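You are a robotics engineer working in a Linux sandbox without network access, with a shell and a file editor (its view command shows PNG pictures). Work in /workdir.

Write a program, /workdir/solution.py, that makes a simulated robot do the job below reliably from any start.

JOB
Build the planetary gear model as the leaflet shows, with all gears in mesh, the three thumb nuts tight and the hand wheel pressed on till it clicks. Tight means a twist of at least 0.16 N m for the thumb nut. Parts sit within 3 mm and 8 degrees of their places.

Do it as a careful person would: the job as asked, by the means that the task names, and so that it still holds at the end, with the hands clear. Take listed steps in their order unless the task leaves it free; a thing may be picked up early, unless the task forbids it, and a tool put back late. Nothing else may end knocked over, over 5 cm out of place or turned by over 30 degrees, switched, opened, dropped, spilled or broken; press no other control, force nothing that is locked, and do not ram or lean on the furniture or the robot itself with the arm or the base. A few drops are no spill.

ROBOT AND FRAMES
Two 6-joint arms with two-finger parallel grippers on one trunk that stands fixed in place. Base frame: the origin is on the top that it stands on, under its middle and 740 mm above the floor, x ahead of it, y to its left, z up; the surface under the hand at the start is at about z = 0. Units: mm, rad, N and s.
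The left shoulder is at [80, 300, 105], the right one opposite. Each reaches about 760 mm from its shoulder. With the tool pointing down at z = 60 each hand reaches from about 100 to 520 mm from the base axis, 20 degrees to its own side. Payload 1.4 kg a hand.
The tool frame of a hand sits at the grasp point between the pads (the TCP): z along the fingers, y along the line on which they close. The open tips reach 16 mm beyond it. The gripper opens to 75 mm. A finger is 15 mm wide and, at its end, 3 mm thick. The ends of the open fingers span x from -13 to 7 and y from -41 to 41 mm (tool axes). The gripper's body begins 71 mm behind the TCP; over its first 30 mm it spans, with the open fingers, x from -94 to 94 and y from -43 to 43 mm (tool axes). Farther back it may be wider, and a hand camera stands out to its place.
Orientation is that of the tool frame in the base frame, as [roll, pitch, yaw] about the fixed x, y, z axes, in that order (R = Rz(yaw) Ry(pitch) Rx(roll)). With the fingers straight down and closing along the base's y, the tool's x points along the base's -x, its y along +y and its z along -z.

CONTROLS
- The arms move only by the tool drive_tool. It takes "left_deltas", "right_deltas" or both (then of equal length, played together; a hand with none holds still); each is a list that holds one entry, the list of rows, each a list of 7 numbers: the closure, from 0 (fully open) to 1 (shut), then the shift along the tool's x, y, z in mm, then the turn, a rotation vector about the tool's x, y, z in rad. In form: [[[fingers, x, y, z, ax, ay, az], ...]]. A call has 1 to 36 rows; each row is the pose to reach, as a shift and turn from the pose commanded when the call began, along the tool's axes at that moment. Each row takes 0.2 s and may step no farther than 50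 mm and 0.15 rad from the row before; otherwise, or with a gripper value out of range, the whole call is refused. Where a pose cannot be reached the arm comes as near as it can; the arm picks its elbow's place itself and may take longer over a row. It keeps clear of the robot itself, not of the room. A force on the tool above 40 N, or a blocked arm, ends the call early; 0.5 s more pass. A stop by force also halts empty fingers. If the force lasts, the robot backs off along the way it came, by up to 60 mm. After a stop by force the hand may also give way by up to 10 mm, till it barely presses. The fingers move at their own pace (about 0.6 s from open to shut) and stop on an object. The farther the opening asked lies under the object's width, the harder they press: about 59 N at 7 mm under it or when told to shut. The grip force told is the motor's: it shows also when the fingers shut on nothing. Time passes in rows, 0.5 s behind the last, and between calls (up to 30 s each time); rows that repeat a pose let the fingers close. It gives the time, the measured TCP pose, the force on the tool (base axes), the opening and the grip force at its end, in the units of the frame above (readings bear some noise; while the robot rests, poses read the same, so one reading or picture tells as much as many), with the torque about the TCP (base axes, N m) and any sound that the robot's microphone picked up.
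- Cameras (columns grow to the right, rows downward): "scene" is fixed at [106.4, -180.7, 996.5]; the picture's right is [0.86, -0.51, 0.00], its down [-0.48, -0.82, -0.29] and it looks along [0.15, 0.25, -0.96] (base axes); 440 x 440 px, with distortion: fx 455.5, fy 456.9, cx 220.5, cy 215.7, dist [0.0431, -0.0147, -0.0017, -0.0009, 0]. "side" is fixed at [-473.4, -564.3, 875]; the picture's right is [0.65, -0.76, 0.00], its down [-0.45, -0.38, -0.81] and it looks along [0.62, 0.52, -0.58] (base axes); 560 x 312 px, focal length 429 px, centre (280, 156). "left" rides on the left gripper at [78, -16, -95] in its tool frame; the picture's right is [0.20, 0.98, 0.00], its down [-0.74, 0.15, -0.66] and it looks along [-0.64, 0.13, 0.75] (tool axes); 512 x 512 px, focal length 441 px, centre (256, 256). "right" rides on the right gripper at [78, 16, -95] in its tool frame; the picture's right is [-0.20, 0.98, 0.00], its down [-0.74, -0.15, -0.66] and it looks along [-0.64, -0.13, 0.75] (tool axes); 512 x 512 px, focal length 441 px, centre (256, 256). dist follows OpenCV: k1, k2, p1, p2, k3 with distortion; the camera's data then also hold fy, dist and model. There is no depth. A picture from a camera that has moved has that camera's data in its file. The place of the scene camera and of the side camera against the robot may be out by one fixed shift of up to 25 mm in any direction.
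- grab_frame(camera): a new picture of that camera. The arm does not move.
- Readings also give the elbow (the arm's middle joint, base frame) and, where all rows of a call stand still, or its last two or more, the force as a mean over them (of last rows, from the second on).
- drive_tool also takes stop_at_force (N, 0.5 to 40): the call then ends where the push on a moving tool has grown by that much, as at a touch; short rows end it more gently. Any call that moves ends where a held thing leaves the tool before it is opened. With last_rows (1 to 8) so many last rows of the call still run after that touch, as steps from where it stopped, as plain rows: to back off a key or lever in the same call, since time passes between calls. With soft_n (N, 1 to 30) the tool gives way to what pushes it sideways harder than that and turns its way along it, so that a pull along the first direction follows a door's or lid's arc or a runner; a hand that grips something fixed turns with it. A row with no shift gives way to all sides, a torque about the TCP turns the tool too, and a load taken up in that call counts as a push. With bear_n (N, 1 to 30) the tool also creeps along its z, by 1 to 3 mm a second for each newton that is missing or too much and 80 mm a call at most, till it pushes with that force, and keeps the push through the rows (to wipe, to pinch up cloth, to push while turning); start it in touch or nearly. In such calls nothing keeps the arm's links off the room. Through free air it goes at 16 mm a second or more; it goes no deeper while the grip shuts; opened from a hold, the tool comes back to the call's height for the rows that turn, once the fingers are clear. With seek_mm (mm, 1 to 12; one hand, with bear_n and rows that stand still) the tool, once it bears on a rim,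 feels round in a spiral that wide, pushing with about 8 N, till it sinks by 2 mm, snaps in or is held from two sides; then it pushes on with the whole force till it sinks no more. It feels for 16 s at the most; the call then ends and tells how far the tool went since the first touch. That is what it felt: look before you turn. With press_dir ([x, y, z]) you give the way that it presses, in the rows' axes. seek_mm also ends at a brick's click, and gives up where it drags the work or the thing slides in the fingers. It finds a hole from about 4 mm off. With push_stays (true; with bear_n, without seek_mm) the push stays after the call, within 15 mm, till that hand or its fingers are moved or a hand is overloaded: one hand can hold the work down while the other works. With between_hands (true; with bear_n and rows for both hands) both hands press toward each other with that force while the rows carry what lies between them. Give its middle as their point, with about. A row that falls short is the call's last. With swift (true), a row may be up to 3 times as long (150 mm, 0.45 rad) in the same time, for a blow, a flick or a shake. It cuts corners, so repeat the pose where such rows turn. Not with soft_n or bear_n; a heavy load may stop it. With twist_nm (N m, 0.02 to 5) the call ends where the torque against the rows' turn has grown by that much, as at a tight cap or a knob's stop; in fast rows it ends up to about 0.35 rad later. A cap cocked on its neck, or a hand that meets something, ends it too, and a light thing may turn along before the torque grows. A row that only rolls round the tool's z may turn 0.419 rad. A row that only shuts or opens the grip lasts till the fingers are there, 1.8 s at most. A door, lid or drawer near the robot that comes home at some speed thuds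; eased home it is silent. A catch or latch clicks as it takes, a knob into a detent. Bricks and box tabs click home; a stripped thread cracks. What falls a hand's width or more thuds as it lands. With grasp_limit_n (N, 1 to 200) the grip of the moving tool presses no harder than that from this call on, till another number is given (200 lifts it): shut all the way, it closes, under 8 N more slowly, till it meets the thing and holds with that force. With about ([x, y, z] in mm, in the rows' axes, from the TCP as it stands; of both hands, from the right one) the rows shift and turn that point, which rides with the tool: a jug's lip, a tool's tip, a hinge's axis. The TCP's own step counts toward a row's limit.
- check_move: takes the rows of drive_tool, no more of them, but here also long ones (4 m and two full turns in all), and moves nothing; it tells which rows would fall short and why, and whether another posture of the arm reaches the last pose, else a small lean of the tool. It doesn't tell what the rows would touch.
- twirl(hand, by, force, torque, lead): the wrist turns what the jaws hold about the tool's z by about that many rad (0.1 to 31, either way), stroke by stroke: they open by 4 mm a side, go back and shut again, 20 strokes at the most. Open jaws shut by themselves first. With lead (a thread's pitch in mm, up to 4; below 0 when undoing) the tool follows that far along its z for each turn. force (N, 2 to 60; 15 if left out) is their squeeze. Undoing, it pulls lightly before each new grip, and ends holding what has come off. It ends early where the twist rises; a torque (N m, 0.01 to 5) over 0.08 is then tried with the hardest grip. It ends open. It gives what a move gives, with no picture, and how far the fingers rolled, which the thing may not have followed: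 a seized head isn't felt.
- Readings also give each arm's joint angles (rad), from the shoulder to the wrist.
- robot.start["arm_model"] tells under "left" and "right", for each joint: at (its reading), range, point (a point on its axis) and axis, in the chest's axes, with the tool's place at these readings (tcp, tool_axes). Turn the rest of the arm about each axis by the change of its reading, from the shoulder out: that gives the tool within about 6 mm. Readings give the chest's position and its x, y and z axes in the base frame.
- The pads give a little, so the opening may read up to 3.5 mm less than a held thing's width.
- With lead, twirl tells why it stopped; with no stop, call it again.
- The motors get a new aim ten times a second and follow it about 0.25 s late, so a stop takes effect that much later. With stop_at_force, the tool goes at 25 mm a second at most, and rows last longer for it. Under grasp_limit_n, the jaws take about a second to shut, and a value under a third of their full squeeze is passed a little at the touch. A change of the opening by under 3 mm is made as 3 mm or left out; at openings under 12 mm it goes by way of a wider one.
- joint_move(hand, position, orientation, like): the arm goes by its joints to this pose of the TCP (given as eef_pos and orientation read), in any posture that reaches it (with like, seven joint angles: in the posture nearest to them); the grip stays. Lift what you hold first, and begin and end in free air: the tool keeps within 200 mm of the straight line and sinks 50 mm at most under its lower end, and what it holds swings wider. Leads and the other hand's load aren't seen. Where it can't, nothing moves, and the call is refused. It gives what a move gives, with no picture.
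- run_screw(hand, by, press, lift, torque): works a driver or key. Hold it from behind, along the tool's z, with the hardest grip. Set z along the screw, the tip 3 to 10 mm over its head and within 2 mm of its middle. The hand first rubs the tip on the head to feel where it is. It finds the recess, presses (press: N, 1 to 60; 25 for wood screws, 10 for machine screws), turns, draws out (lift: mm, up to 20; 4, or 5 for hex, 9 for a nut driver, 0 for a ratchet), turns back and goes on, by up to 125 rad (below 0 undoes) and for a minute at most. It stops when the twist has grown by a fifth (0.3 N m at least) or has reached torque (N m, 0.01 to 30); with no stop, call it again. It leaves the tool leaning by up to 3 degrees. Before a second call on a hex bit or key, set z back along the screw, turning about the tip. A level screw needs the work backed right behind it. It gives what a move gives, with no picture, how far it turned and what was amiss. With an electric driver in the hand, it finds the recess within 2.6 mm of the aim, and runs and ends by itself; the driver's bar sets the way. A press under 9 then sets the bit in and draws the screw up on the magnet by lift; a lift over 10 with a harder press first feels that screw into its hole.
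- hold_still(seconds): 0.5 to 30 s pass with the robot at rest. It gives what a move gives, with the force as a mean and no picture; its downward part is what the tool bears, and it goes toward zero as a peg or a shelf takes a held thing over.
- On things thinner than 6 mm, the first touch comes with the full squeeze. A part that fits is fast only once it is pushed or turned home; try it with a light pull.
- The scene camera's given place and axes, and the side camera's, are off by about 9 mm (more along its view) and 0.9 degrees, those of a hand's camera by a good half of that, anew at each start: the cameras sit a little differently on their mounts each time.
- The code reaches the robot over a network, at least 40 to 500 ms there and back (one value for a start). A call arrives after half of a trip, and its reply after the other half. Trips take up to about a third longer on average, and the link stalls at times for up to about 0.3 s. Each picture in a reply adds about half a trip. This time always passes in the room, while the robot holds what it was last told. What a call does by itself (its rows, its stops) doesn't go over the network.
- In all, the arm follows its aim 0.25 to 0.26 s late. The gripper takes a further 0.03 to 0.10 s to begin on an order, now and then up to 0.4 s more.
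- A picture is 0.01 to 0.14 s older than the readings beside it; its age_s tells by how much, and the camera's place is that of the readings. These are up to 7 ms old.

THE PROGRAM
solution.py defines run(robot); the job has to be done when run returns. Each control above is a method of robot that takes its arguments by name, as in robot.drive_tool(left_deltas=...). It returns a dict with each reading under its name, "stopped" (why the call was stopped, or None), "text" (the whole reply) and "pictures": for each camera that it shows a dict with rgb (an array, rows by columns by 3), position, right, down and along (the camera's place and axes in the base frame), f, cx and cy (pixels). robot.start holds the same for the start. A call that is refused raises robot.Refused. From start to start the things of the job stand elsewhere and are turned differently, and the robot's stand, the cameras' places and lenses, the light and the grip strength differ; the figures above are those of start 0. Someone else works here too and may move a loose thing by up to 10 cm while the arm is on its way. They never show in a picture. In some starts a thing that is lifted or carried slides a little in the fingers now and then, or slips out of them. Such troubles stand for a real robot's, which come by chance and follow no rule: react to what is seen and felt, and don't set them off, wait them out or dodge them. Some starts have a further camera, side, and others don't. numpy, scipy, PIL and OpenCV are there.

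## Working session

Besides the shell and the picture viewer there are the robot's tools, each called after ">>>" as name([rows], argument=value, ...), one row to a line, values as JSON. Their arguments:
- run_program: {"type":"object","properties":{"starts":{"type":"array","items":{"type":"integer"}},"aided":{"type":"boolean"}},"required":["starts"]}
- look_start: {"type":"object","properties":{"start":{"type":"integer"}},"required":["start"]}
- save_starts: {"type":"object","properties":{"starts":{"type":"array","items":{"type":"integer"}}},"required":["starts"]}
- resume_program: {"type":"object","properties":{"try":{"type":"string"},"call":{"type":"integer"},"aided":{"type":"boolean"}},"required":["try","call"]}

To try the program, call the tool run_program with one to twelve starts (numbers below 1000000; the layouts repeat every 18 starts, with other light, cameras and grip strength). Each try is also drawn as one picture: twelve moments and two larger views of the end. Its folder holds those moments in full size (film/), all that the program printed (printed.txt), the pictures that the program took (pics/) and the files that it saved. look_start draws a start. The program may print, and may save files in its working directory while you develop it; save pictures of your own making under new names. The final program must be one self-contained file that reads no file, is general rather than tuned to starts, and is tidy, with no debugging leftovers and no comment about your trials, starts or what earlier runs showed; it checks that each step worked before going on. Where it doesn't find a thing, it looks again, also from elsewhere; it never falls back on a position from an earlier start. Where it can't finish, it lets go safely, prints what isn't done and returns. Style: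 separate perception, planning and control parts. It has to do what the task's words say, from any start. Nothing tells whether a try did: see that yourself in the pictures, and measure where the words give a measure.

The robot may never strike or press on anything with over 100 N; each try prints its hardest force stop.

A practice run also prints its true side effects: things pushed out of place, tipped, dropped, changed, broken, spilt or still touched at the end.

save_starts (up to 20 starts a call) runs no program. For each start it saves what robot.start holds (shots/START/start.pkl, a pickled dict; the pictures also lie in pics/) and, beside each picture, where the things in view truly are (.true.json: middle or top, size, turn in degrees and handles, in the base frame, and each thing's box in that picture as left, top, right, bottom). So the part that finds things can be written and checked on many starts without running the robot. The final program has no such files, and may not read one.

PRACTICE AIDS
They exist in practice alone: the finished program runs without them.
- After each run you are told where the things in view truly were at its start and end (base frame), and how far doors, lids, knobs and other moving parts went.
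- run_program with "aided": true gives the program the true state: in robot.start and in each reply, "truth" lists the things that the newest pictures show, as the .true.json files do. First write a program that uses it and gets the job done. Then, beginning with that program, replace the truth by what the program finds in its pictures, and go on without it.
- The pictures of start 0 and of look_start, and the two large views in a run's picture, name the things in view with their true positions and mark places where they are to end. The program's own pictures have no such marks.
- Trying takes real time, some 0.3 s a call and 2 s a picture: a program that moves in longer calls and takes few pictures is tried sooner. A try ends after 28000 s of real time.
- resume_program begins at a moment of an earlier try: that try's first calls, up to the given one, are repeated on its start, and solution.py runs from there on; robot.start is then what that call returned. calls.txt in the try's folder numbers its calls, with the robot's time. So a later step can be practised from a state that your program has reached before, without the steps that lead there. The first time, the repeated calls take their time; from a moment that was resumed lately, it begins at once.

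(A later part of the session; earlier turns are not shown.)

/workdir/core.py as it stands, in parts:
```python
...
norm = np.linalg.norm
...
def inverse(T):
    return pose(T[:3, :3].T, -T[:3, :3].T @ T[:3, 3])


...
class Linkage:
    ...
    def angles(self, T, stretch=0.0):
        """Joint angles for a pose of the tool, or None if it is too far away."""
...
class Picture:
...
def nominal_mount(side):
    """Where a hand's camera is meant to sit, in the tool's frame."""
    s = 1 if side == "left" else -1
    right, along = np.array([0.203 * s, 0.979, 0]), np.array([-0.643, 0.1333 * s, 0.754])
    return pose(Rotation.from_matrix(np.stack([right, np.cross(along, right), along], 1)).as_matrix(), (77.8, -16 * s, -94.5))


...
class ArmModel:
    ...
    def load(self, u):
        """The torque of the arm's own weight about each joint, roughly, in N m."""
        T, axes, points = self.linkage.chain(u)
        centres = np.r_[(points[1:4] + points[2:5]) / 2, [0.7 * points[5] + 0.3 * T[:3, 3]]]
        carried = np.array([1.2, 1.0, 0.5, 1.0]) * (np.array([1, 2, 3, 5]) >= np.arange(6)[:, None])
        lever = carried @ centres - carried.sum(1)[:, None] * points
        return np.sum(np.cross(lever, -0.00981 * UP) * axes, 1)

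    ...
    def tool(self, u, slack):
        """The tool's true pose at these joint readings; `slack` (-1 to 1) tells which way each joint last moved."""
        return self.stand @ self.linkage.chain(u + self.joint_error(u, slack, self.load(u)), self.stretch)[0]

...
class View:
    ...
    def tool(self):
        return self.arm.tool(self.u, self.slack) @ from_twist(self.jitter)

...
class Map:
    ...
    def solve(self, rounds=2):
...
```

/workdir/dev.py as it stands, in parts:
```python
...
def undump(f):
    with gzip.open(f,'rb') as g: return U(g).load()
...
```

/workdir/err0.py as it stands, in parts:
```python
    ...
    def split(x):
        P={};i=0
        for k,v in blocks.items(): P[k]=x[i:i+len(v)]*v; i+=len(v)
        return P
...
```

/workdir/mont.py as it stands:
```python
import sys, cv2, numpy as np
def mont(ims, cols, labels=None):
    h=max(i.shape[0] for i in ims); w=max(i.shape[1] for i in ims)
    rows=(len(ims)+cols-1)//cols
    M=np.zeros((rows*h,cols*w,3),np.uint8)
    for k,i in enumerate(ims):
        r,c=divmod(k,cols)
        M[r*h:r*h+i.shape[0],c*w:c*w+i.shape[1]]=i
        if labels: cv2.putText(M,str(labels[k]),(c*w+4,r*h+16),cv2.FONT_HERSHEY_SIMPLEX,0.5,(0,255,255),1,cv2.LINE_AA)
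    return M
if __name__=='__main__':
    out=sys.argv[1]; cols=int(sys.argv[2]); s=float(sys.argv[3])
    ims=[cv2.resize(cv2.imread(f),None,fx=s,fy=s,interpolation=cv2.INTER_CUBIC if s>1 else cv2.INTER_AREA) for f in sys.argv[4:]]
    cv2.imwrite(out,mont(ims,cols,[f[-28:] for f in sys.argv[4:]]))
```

```bash
cd /workdir; python3 - <<'E'
import cv2,numpy as np,pickle,json
# top-down rectified scene pictures at z=0
ims=[]
for s in range(18):
    d=pickle.load(open(f'shots/{s}/start.pkl','rb'));p=d['pictures']['scene']
    X,Y=np.meshgrid(np.arange(800,-200,-3.),np.arange(750,-750,-3.),indexing='ij')
    P=np.dstack([X,Y,0*X])-p['position']
    c=P@np.stack([p['right'],p['down'],p['along']],1)
    u=p['cx']+p['f']*c[...,0]/c[...,2];v=p['cy']+p['f']*c[...,1]/c[...,2]
    im=cv2.remap(p['rgb'][...,::-1].copy(),u.astype('f'),v.astype('f'),cv2.INTER_LINEAR)
    cv2.putText(im,str(s),(5,25),0,.9,(0,255,0),2);ims.append(im)
cv2.imwrite('view/a.png',np.vstack([np.hstack(ims[i:i+4]+[0*ims[0]]*(4-len(ims[i:i+4]))) for i in range(0,18,4)]))
E
```

```text
(no output)
```

View /workdir/view/a.png

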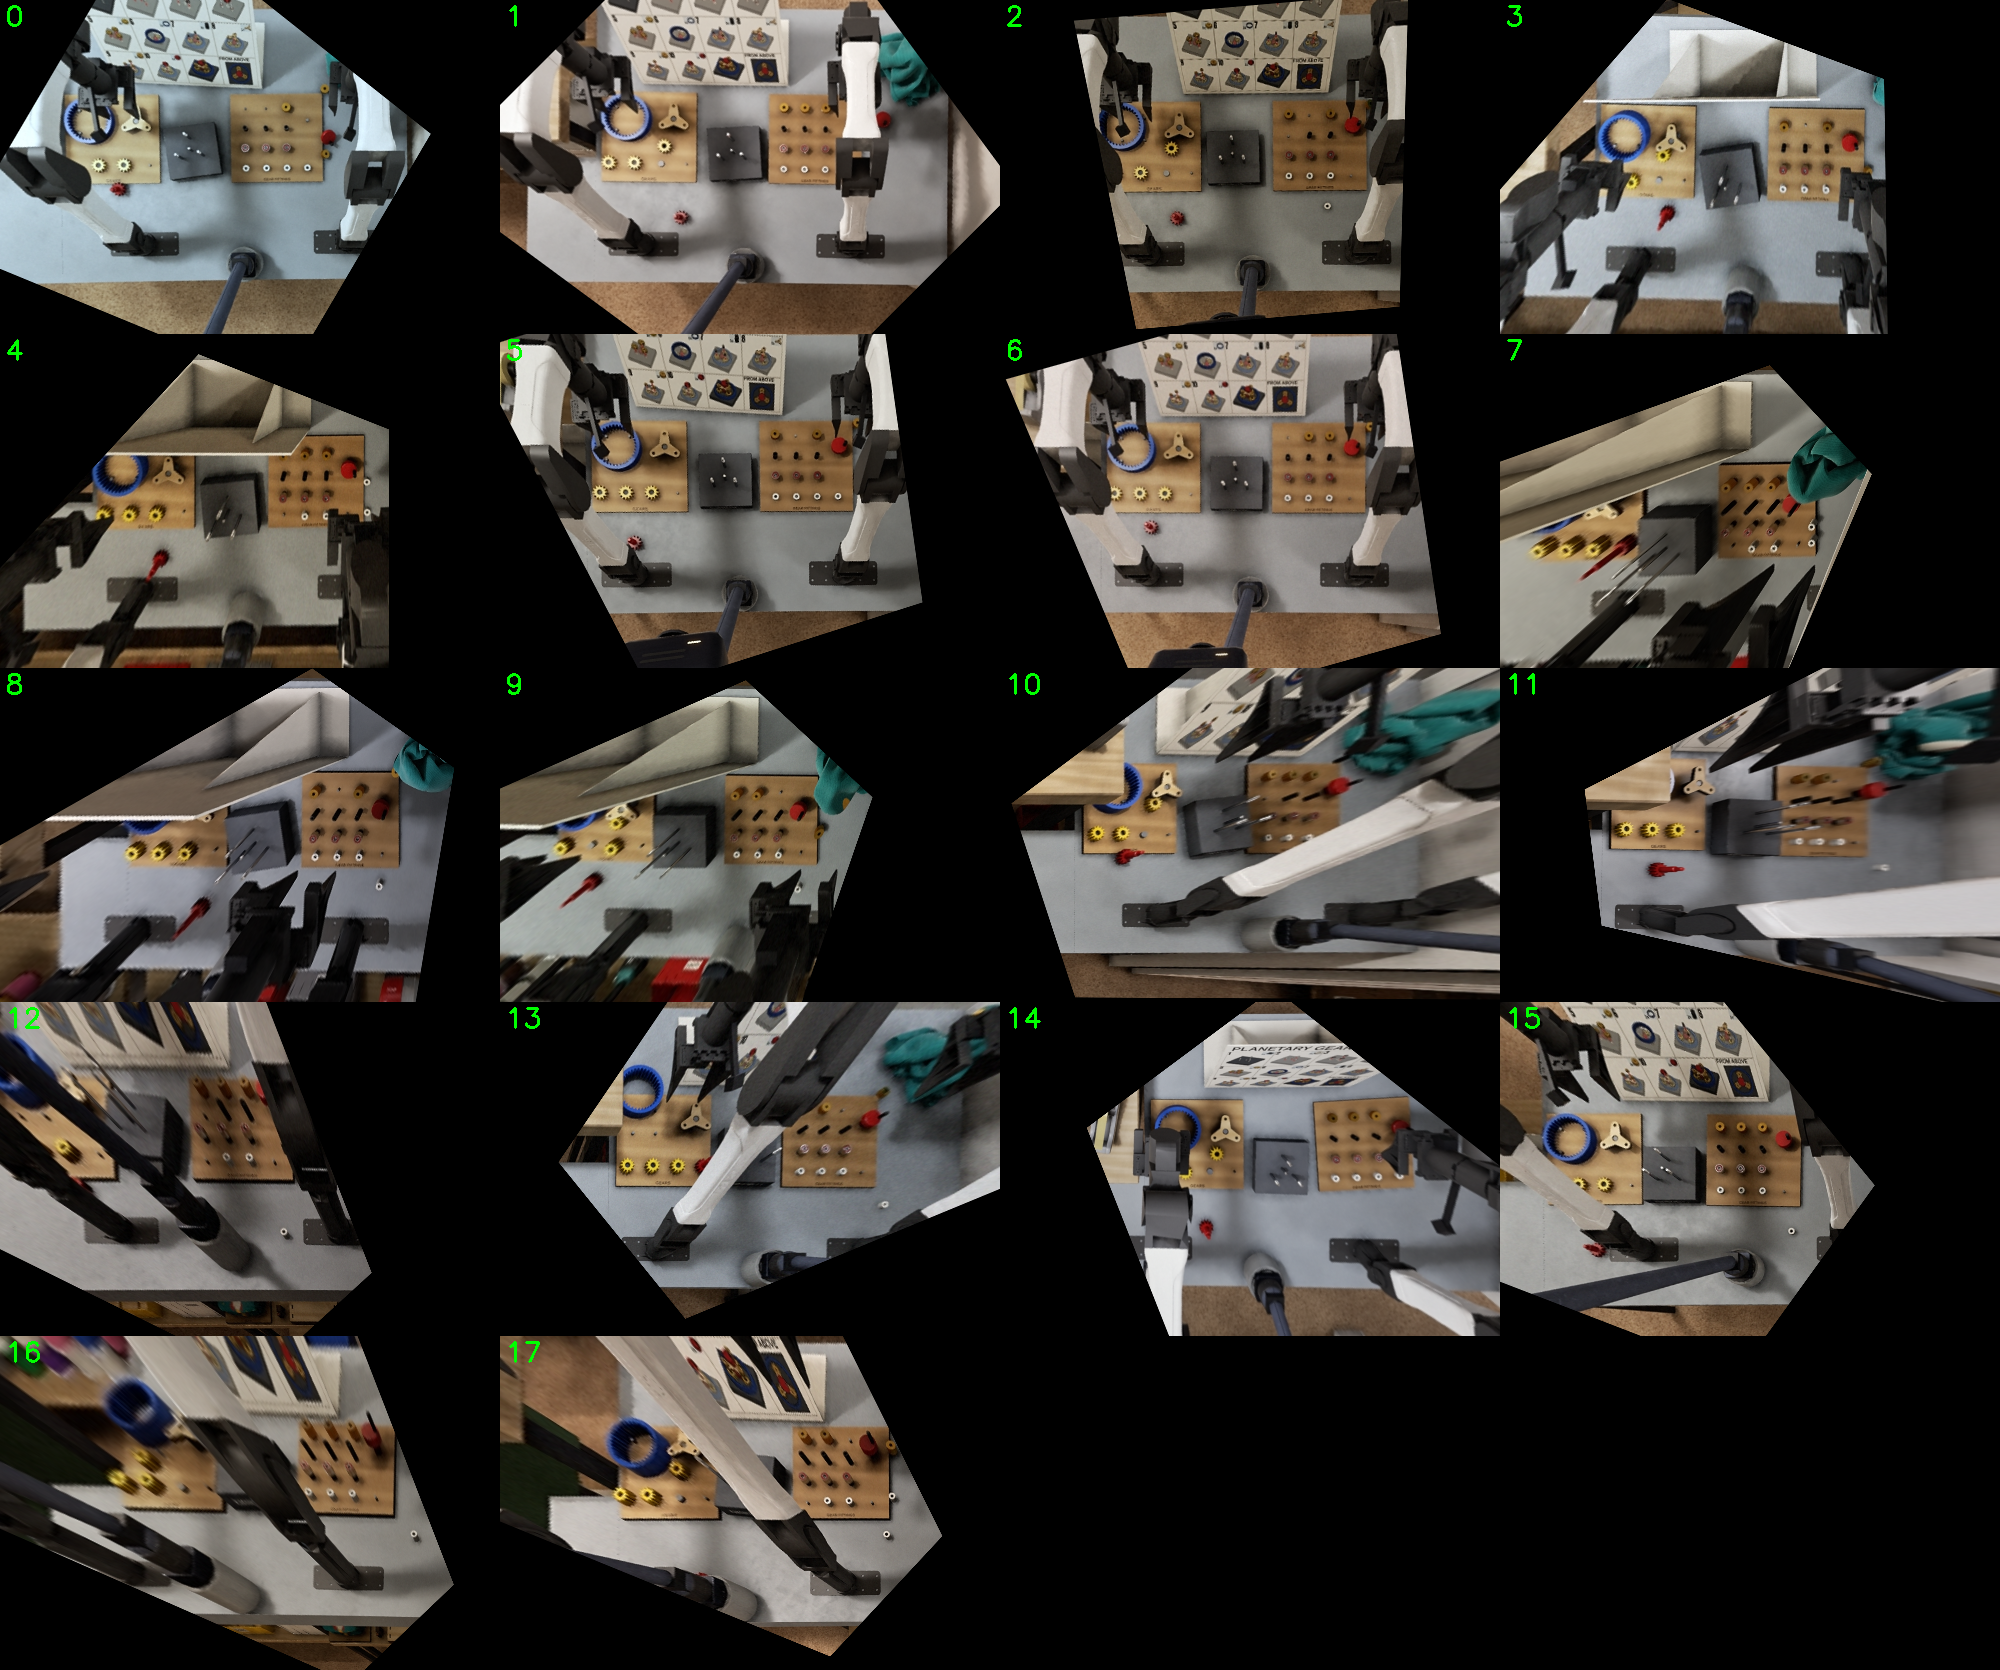

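```bash
cd /workdir; ls runs/019_start5/pics | head -50 | tr '\n' ' '; ls runs/008_start5/ov | tr '\n' ' '; cat d1.py; cat ovc.py; cat runs/008_start5/log.txt 2>/dev/null| grep -v look | head -5 | cut -c1-1200; grep base runs/008_start5/printed.txt | grep -v look | cut -c1-1200
```

```text
292_right.json 292_right.png 349_left.json 349_left.png 351_left.json 351_left.png 360_left.json 360_left.png 362_left.json 362_left.png 371_left.json 371_left.png 373_left.json 373_left.png 375_left.json 375_left.png 382_left.json 382_left.png 384_left.json 384_left.png 393_left.json 393_left.png 395_left.json 395_left.png 397_left.json 397_left.png 405_left.json 405_left.png 407_left.json 407_left.png 412_left.json 412_left.png 418_left.json 418_left.png 425_left.json 425_left.png 427_left.json 427_left.png 429_left.json 429_left.png 441_left.json 441_left.png 443_left.json 443_left.png 448_left.json 448_left.png 450_left.json 450_left.png 0011_look.jpg 0013_look.jpg 0015_look.jpg 0017_look.jpg 0020_look.jpg 0022_look.jpg 0024_look.jpg 0026_look.jpg 0028_look.jpg 0030_look.jpg 0032_look.jpg 0034_look.jpg 0036_look.jpg 0038_look.jpg 0040_look.jpg 0042_look.jpg 0044_look.jpg 0046_look.jpg 0048_look.jpg 0059_look.jpg 0061_look.jpg 0063_look.jpg 0065_look.jpg 0068_look.jpg 0070_look.jpg 0072_look.jpg 0074_look.jpg 0076_look.jpg 0078_look.jpg 0080_look.jpg 0082_look.jpg 0084_look.jpg 0086_look.jpg 0088_look.jpg 0090_look.jpg 0092_look.jpg 0094_look.jpg 0096_look.jpg 0098_look.jpg 0100_look.jpg 0107_held.jpg 0109_held.jpg 0111_held.jpg 0113_held.jpg 0115_held.jpg 0122_look.jpg 0124_look.jpg 0131_held.jpg 0133_held.jpg 0135_held.jpg 0137_held.jpg 0139_held.jpg from dev import *
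import dev
job=undump(sys.argv[1]); step=job.steps[0]
plan,thing=job.choose(step,[]); h=plan.hand; K=h.linkage
print(np.degrees(K.low),np.degrees(K.high))
g=shift(z=45)@thing.pose@plan.grasp
for n,T in(('here',h.tool),('rise',h.aloft(h.tool)),('over',h.aloft(g)),('goal',g),('grasp',thing.pose@plan.grasp)): u=h.arm.readings(T); print(n,T[:3,3],np.degrees(u),K.margin(u))
import cv2,glob,sys
sys.path.insert(0,'/workdir')
from mont import mont
# usage: ovc.py cols scale x0 y0 x1 y1 files
a=sys.argv; x0,y0,x1,y1=map(int,a[3:7]); s=float(a[2])
cv2.imwrite('/workdir/view/a.png',mont([cv2.resize(cv2.imread(f)[y0:y1,x0:x1],None,fx=s,fy=s,interpolation=cv2.INTER_CUBIC if s>1 else cv2.INTER_AREA) for f in a[7:]],int(a[1]),[f.split('/')[-1] for f in a[7:]]))
[96] base (332.37 30.04 25.23 | -0.1 0.1 -0.7) bearing(344,-113,14.0 t0|0.83/10) bearing(343,-173,14.0 t0|0.20/6) bearing(342,-233,14.1 t0|0.41/4) bridge(428,198,20.0 t0|1.46/7) hand wh(423,-297,6.0 t0|0.38/3) planet (305,242,6.1 t0|0.87/4) planet (306,385,8.3 t0|0.73/3) planet (306,314,6.2 t0|0.47/2) ring ge(435,334,5.8 t0|0.65/3) sleeve(402,-114,6.0 t0|0.99/9) sleeve(401,-174,6.0 t0|1.04/7) sleeve(407,-182,0.1 t0|0.11/2) sleeve(400,-234,6.5 t0|0.80/5) spacer(286,-112,5.8 t0|1.17/6) spacer(285,-172,6.0 t0|1.12/5) spacer(284,-232,6.1 t0|1.27/5) spacer(283,-292,6.2 t0|0.84/3) sun gea(165,298,0.7 t1|0.09/1) thumb n(462,-115,5.1 t0|0.58/5) thumb n(459,-235,5.7 t0|0.84/4) thumb n(490,-351,1.1 t6|0.66/3)
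[107]  held 0.28 seen 0.65 (0.00 0.00 0.00 | 0.0 0.0 0.0) part in base (-2.90 -0.55 62.09 | 0.1 0.1 60.0)
[109]  held 0.26 seen 0.65 (0.00 0.00 0.00 | 0.0 0.0 0.0) part in base (-0.58 -1.07 30.33 | -0.1 0.3 60.3)
[111]  held 0.26 seen 0.64 (0.00 0.00 0.00 | 0.0 0.0 0.0) part in base (0.12 -0.92 29.26 | -0.2 0.1 60.4)
[113]  held 0.24 seen 0.65 (0.00 0.00 0.00 | 0.0 0.0 0.0) part in base (1.70 1.29 34.84 | 0.0 -0.3 60.2)
[115]  held 0.27 seen 0.65 (0.00 0.00 0.00 | 0.0 0.0 0.0) part in base (-0.60 -1.57 29.72 | -0.3 0.3 60.2)
[131]  held 0.30 seen 0.65 (0.00 0.00 0.00 | 0.0 0.0 0.0) part in base (32.80 0.99 63.23 | -0.0 0.1 30.6)
[133]  held 0.28 seen 0.65 (0.00 0.00 0.00 | 0.0 0.0 0.0) part in base (35.55 -1.62 52.67 | -0.2 0.4 30.0)
[135]  held 0.29 seen 0.65 (0.00 0.00 0.00 | 0.0 0.0 0.0) part in base (37.48 -0.51 54.60 | 0.1 -0.0 29.8)
[137]  held 0.28 seen 0.65 (0.00 0.00 0.00 | 0.0 0.0 0.0) part in base (36.56 -1.64 53.34 | -0.0 0.1 29.8)
[139]  held 0.32 seen 0.65 (0.00 0.00 0.00 | 0.0 0.0 0.0) part in base (38.66 0.68 58.59 | 0.4 -0.6 29.9)
```

```bash
cd /workdir; python3 ovc.py 5 0.36 0 0 1024 1024 runs/008_start5/ov/00{28,30,32,34,36,38,40,42,44,46,48,76,78,80,82,84,86,88,94,96}_look.jpg
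```

```text
(no output)
```

View /workdir/view/a.png

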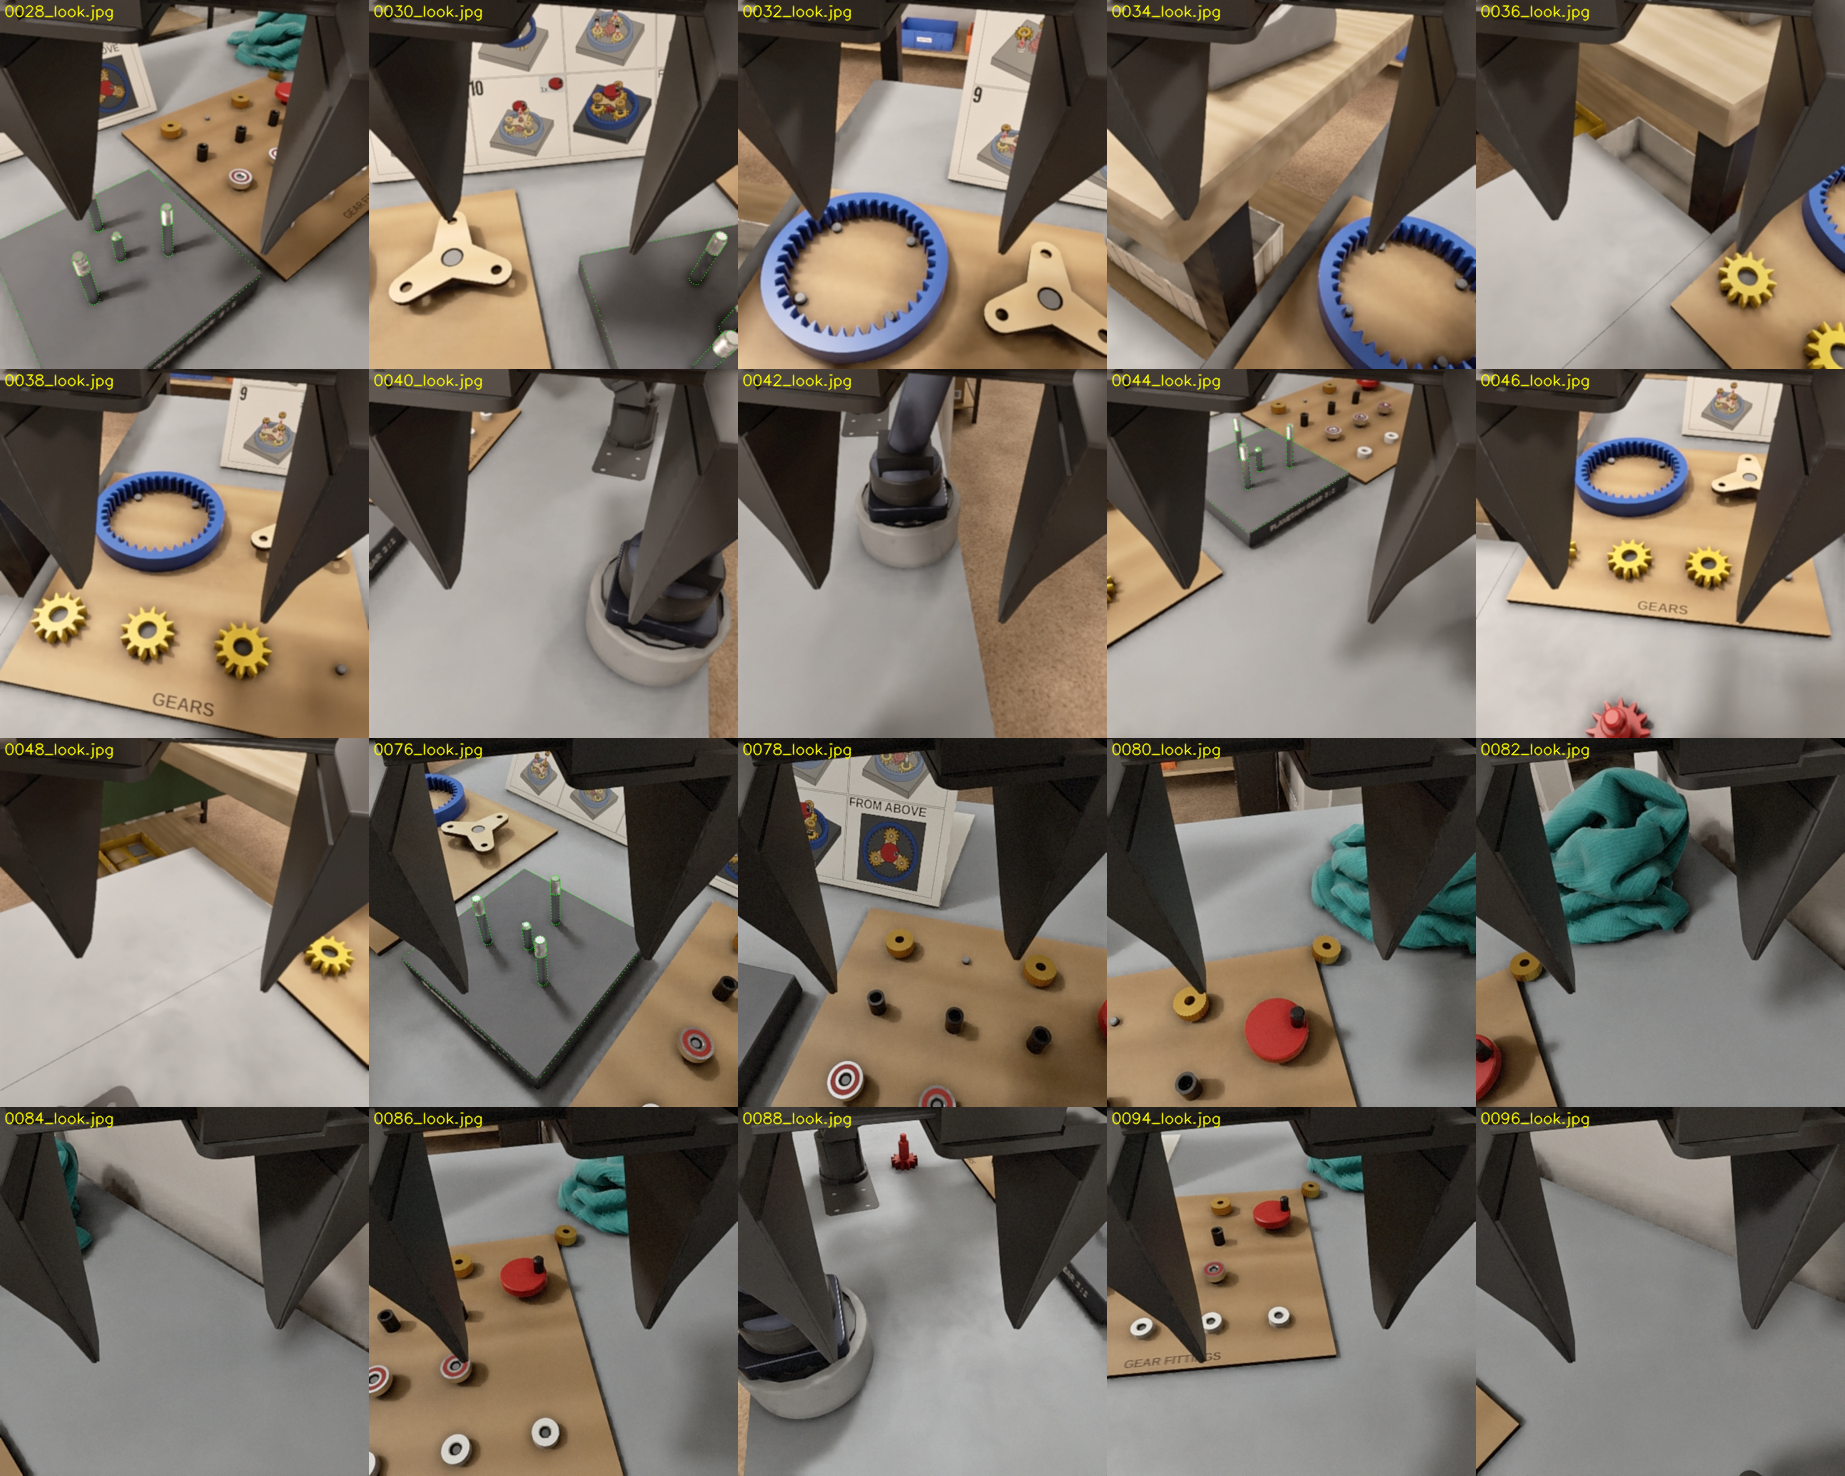

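```bash
cd /workdir; ls runs/008_start5/pics/*left.png | xargs -n1 basename | tr '\n' ' '; python3 ovc.py 2 0.9 0 0 1024 1024 runs/008_start5/ov/00{34,36}_look.jpg
```

```text
000_left.png 003_left.png 005_left.png 008_left.png 010_left.png 012_left.png 014_left.png 017_left.png 019_left.png 023_left.png 025_left.png 028_left.png 030_left.png 032_left.png 035_left.png 037_left.png 039_left.png 041_left.png 044_left.png 046_left.png 048_left.png 051_left.png 053_left.png 055_left.png 
```

View /workdir/view/a.png

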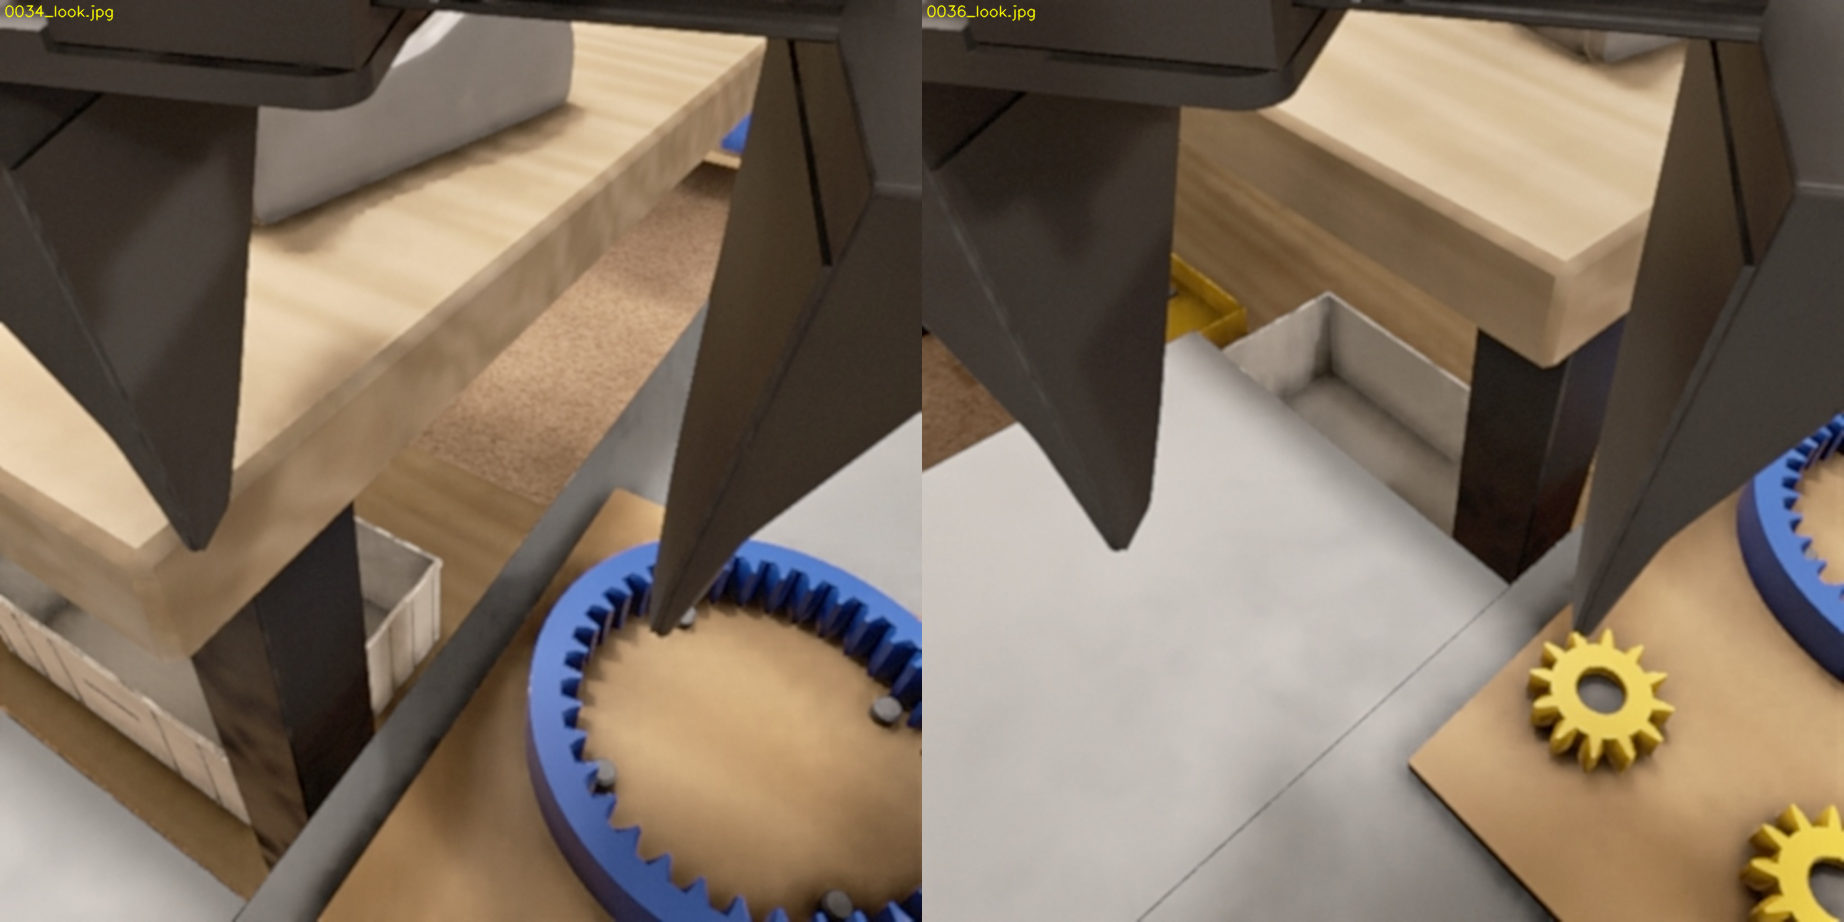

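```bash
cd /workdir; cat > tri.py <<'E'
from dev import *
import json
job=undump('runs/008_start5/state_96.gz')
def cam(f,side):
    j=json.load(open(f)); arm=job.hands[side=='right'].arm
    j['rgb']=np.zeros((512,512,3)); p=Picture(j)
    u=arm.linkage.angles(p.reported@inverse(nominal_mount(side)))
    return arm.tool(u,np.zeros(6))@arm.mount,p
def rayof(C,p,x,y): # overlay px (1024, flipped)
    u=(1023-x+.5)/2-.5; v=(1023-y+.5)/2-.5
    d=C[:3,:3]@np.r_[(np.array([u,v])-p.centre)/p.f,1]; return C[:3,3],d/norm(d)
def tri(rs):
    A=sum(np.eye(3)-np.outer(d,d) for o,d in rs); b=sum((np.eye(3)-np.outer(d,d))@o for o,d in rs); return np.linalg.solve(A,b)
def onz(r,z): return r[0]+r[1]*(z-r[0][2])/r[1][2]
L=sorted(glob.glob('runs/008_start5/pics/*left.json'))
a,b=cam(L[-8],'left'),cam(L[-7],'left'); print(L[-8],a[0][:3,3],b[0][:3,3])
s=1/.9
print('top',tri([rayof(*a,140*s,565*s),rayof(*b,(1563-922)*s,272*s)]))
print('bot',tri([rayof(*a,182*s,660*s),rayof(*b,(1549-922)*s,368*s)]))
print('far edge',onz(rayof(*a,765*s,45*s),145))
print('table notch',onz(rayof(*b,(1510-922)*s,585*s),0),'ext corner',onz(rayof(*b,(1195-922)*s,335*s),0),'board',onz(rayof(*b,(1410-922)*s,763*s),6))
print('tape',onz(rayof(*a,265*s,222*s),145),onz(rayof(*a,570*s,100*s),145))
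Rr=sorted(glob.glob('runs/008_start5/pics/*right.json'))
for f in Rr[-20:]: print(f[-16:],cam(f,'right')[0][:3,3])
E
python3 tri.py
```

```text
runs/008_start5/pics/039_left.json [289.56 352.15 227.45] [189.31 358.39 235.55]
top [339.71 445.12 116.55]
bot [340.45 444.09  85.26]
far edge [613.57 415.01 145.  ]
table notch [326.76 432.95   0.  ] ext corner [327.44 619.24   0.  ] board [255.93 412.84   6.  ]
tape [409.89 471.56 145.  ] [520.46 448.77 145.  ]
s/100_right.json [ 210.68 -287.55  238.31]
s/102_right.json [  57.68 -156.39  237.7 ]
s/104_right.json [  31.94 -264.12  238.79]
s/107_right.json [  76.01 -257.25  239.31]
s/109_right.json [ 110.77 -287.76  239.5 ]
s/111_right.json [ 109.06 -331.88  239.75]
s/114_right.json [ 187.11 -276.29  151.39]
s/116_right.json [ 188.45 -276.34  117.25]
s/124_right.json [267.33 -44.12 187.92]
s/126_right.json [270.64 -44.98 156.66]
s/128_right.json [270.54 -44.2  155.85]
s/130_right.json [271.42 -42.72 160.41]
s/133_right.json [269.25 -44.47 156.86]
s/141_right.json [ 187.73 -216.07  151.04]
s/143_right.json [ 189.47 -217.17  116.72]
s/151_right.json [274.81  -2.69 189.99]
s/153_right.json [277.96  -4.17 180.51]
s/155_right.json [279.1   -3.45 181.25]
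s/157_right.json [277.61  -3.62 180.85]
s/159_right.json [278.    -1.95 184.55]
```

```bash
cd /workdir; python3 - <<'E'
import json,glob,numpy as np,collections
for s in range(18):
    things={}
    for f in glob.glob(f'shots/{s}/pics/*.true.json'):
        j=json.load(open(f)); j=j if isinstance(j,list) else j.get('things',j)
        for t in j:
            p=t.get('middle') or t.get('top') or t.get('position')
            things[(t['name'],tuple(np.round(p)))]=t
    if s==0: print(list(things.values())[0])
    bs=[k[1] for k in things if k[0]=='planet bearing']
    base=[k[1] for k in things if 'base' in k[0]]
    sl=[k[1] for k in things if k[0]=='planet bearing' and k[1][2]>15]
    # offset from first bearing slot
    o=np.array(max(sl,key=lambda p:p[1])[:2])-(338,-105) if len(sl)==3 else None
    print(s,'off',o,'base',base and np.array(base[0][:2])-(o if o is not None else 0),end=' ')
    if o is None: print(sl); o=np.zeros(2)
    out=[]
    for (n,p),t in things.items():
        q=np.array(p[:2])-o
        if q[1]>335 and not(tuple(q)==(292,393) or tuple(q)==(420,343)) or q[1]<-320 or q[0]>460: out.append('%s(%d,%d,%d)'%(n.split()[0 if 'gear ' not in n else 1][:6],*q,p[2]))
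    print(*out)
E
```

```text
AttributeError: 'NoneType' object has no attribute 'rint'

The above exception was the direct cause of the following exception:

Traceback (most recent call last):
  File "<stdin>", line 8, in <module>
TypeError: loop of ufunc does not support argument 0 of type NoneType which has no callable rint method
```

```bash
cd /workdir; cat truth.py; head -c 600 shots/0/pics/000_scene.true.json
```

```text
import json,glob,pickle,collections
for s in range(18):
    T={}
    for f in glob.glob(f'shots/{s}/pics/*.true.json'):
        for t in json.load(open(f))['things']:
            T[(t['name'],tuple(t['centre']))]=t
    d=pickle.load(open(f'shots/{s}/start.pkl','rb'))
    print('==',s,list(d['pictures']),d['left_eef_pos'],d['right_eef_pos'],d['left_orientation'],d['chest position'])
    G=collections.defaultdict(list)
    for (n,c),t in T.items(): G[n].append(t)
    for n in sorted(G):
        print('  ',n,G[n][0]['size'],' '.join('(%d,%d,%d|%d%s)'%(*t['centre'],t['yaw'],' t%d'%t['tilt'] if t['tilt'] else '') for t in G[n]))
{"time_s": 0.0, "things": [{"name": "slate gear base", "centre": [330.0, 148.0, 38.0], "size": [150.0, 150.0, 76.0], "yaw": -83.0, "tilt": 0, "foot_top_z": [0.0, 76.0], "box": [187, 124, 279, 212]}, {"name": "gear spacer", "centre": [280.0, -5.0, 10.0], "size": [18.0, 18.0, 8.0], "yaw": -90.0, "tilt": 0, "foot_top_z": [6.0, 14.0], "box": [245, 229, 254, 238]}, {"name": "gear spacer", "centre": [280.0, -65.0, 10.0], "size": [18.0, 18.0, 8.0], "yaw": -90.0, "tilt": 0, "foot_top_z": [6.0, 14.0], "box": [260, 252, 269, 261]}, {"name": "gear spacer", "centre": [280.0, -125.0, 10.0], "size": [18.0, 
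```

```bash
cd /workdir; python3 - <<'E'
import json,glob,numpy as np,collections
for s in range(18):
    things={}
    for f in glob.glob(f'shots/{s}/pics/*.true.json'):
        for t in json.load(open(f))['things']: things[(t['name'],tuple(t['centre']))]=t
    base=[k[1] for k in things if 'base' in k[0]]
    sl=[k[1] for k in things if k[0]=='planet bearing' and k[1][2]>15]
    o=np.array(max(sl,key=lambda p:p[1])[:2])-(338,-105) if len(sl)==3 else None
    print(s,'off',o,'base',base and np.array(base[0][:2])-(o if o is not None else 0),end=' ')
    if o is None: print(sl); o=np.zeros(2)
    out=[]
    for (n,p),t in things.items():
        q=np.array(p[:2])-o
        if q[1]>335 and not(tuple(q)==(292,393) or tuple(q)==(420,343)) or q[1]<-320 or q[0]>460: out.append('%s(%d,%d,%d)'%(n[:9],*q,p[2]))
    print(*out)
E
```

```text
0 off [  0. 100.] base [330.  48.] 
1 off [0. 0.] base [321.  35.] gear spac(203,-327,4)
2 off [0. 0.] base [333.  55.] pillar sl(347,-371,9) ring gear(423,374,16)
3 off [0. 0.] base [315.  44.] gear spac(255,-327,10)
4 off [0. 0.] base [314.  42.] gear spac(369,-339,4) gear spac(283,-341,4)
5 off [0. 0.] base [324.  37.] 
6 off [0. 0.] base [320.  42.] gear spac(205,-337,4)
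7 off [-50. 100.] base [311.  39.] gear spac(336,-327,10) gear spac(292,-327,10) planet ge(294,392,12) ring gear(422,343,16)
8 off [   0. -100.] base [333.  46.] 
9 off [  0. 100.] base [330.  45.] planet ge(296,393,12) ring gear(424,342,16)
10 off [  0. 100.] base [313.  42.] pillar sl(509,-326,9)
11 off [0. 0.] base [314.  50.] gear spac(209,-375,4) planet ge(307,394,12) ring gear(434,344,16)
12 off [-50. 150.] base [336.  48.] gear spac(478,-335,8) planet ge(312,422,12) ring gear(477,349,16)
13 off [0. 0.] base [317.  53.] gear spac(189,-355,4) ring gear(497,365,16)
14 off [  -3. -104.] base [315.  51.] planet ge(299,428,11) ring gear(423,347,16)
15 off [-55. 173.] base [322.  34.] planet ge(297,370,12)
16 off [   0. -100.] base [320.  45.] gear spac(181,-392,4) ring gear(476,341,16)
17 off [   0. -100.] base [320.  47.] gear spac(301,-340,4) gear spac(192,-324,4)
```

```bash
cd /workdir; cat >> tri.py <<'E'
print('---')
print('tape',onz(rayof(*a,265*s,222*s),118),onz(rayof(*a,570*s,100*s),118),'edge',onz(rayof(*a,765*s,45*s),116),onz(rayof(*b,(1270-922)*s,120*s),116), 'obj',onz(rayof(*b,(1600-922)*s,62*s),118))
m=1/.36
c=cam(L[-10],'left'); print('leaflet',onz(rayof(*c,3*m,182*m),0),onz(rayof(*c,368*m,152*m),0))
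c=cam(L[-9],'left'); r0=rayof(*c,(950-738)*m,181*m); print('leaflet left corner',onz(r0,0)); r=rayof(*c,(975-738)*m,15*m); print([onz(r,z) for z in (60,100,130,160)])
Rr=sorted(glob.glob('runs/008_start5/pics/*right.json')); k=[i for i,f in enumerate(Rr) if '111_' in f][0]
c=cam(Rr[k],'right'); print('wall',onz(rayof(*c,(1580-1476)*m,(1180-1107)*m),0),onz(rayof(*c,(1845-1476)*m,(1300-1107)*m),0))
c=cam(Rr[k-9],'right'); print('leaflet r',onz(rayof(*c,(940-738)*m,(905-738)*m),0)); r=rayof(*c,(980-738)*m,10*m); print([onz(r,z) for z in (60,100,130,160)])
c=cam(Rr[k-7],'right'); print('rag',onz(rayof(*c,(1570-1476)*m,(945-738)*m),0),onz(rayof(*c,(1685-1476)*m,(925-738)*m),0))
E
python3 tri.py | sed -n '/---/,$p'
```

```text
---
tape [449.29 510.66 118.  ] [596.07 480.42 118.  ] edge [727.53 437.12 116.  ] [339.54 561.69 116.  ] obj [448.99 511.7  118.  ]
leaflet [559.46 280.81   0.  ] [ 516.96 -132.12    0.  ]
leaflet left corner [557.41 277.6   -0.  ]
[array([926.99, 283.26,  60.  ]), array([777.62, 279.14, 100.  ]), array([665.6 , 276.06, 130.  ]), array([553.57, 272.98, 160.  ])]
wall [ 446.81 -618.59    0.  ] [  73.23 -588.57    0.  ]
leaflet r [ 530.24 -138.34    0.  ]
[array([ 798.24, -142.85,   60.  ]), array([ 685.8 , -150.52,  100.  ]), array([ 601.47, -156.27,  130.  ]), array([ 517.13, -162.02,  160.  ])]
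rag [ 501.78 -393.87    0.  ] [ 464.6 -500.2   -0. ]
```

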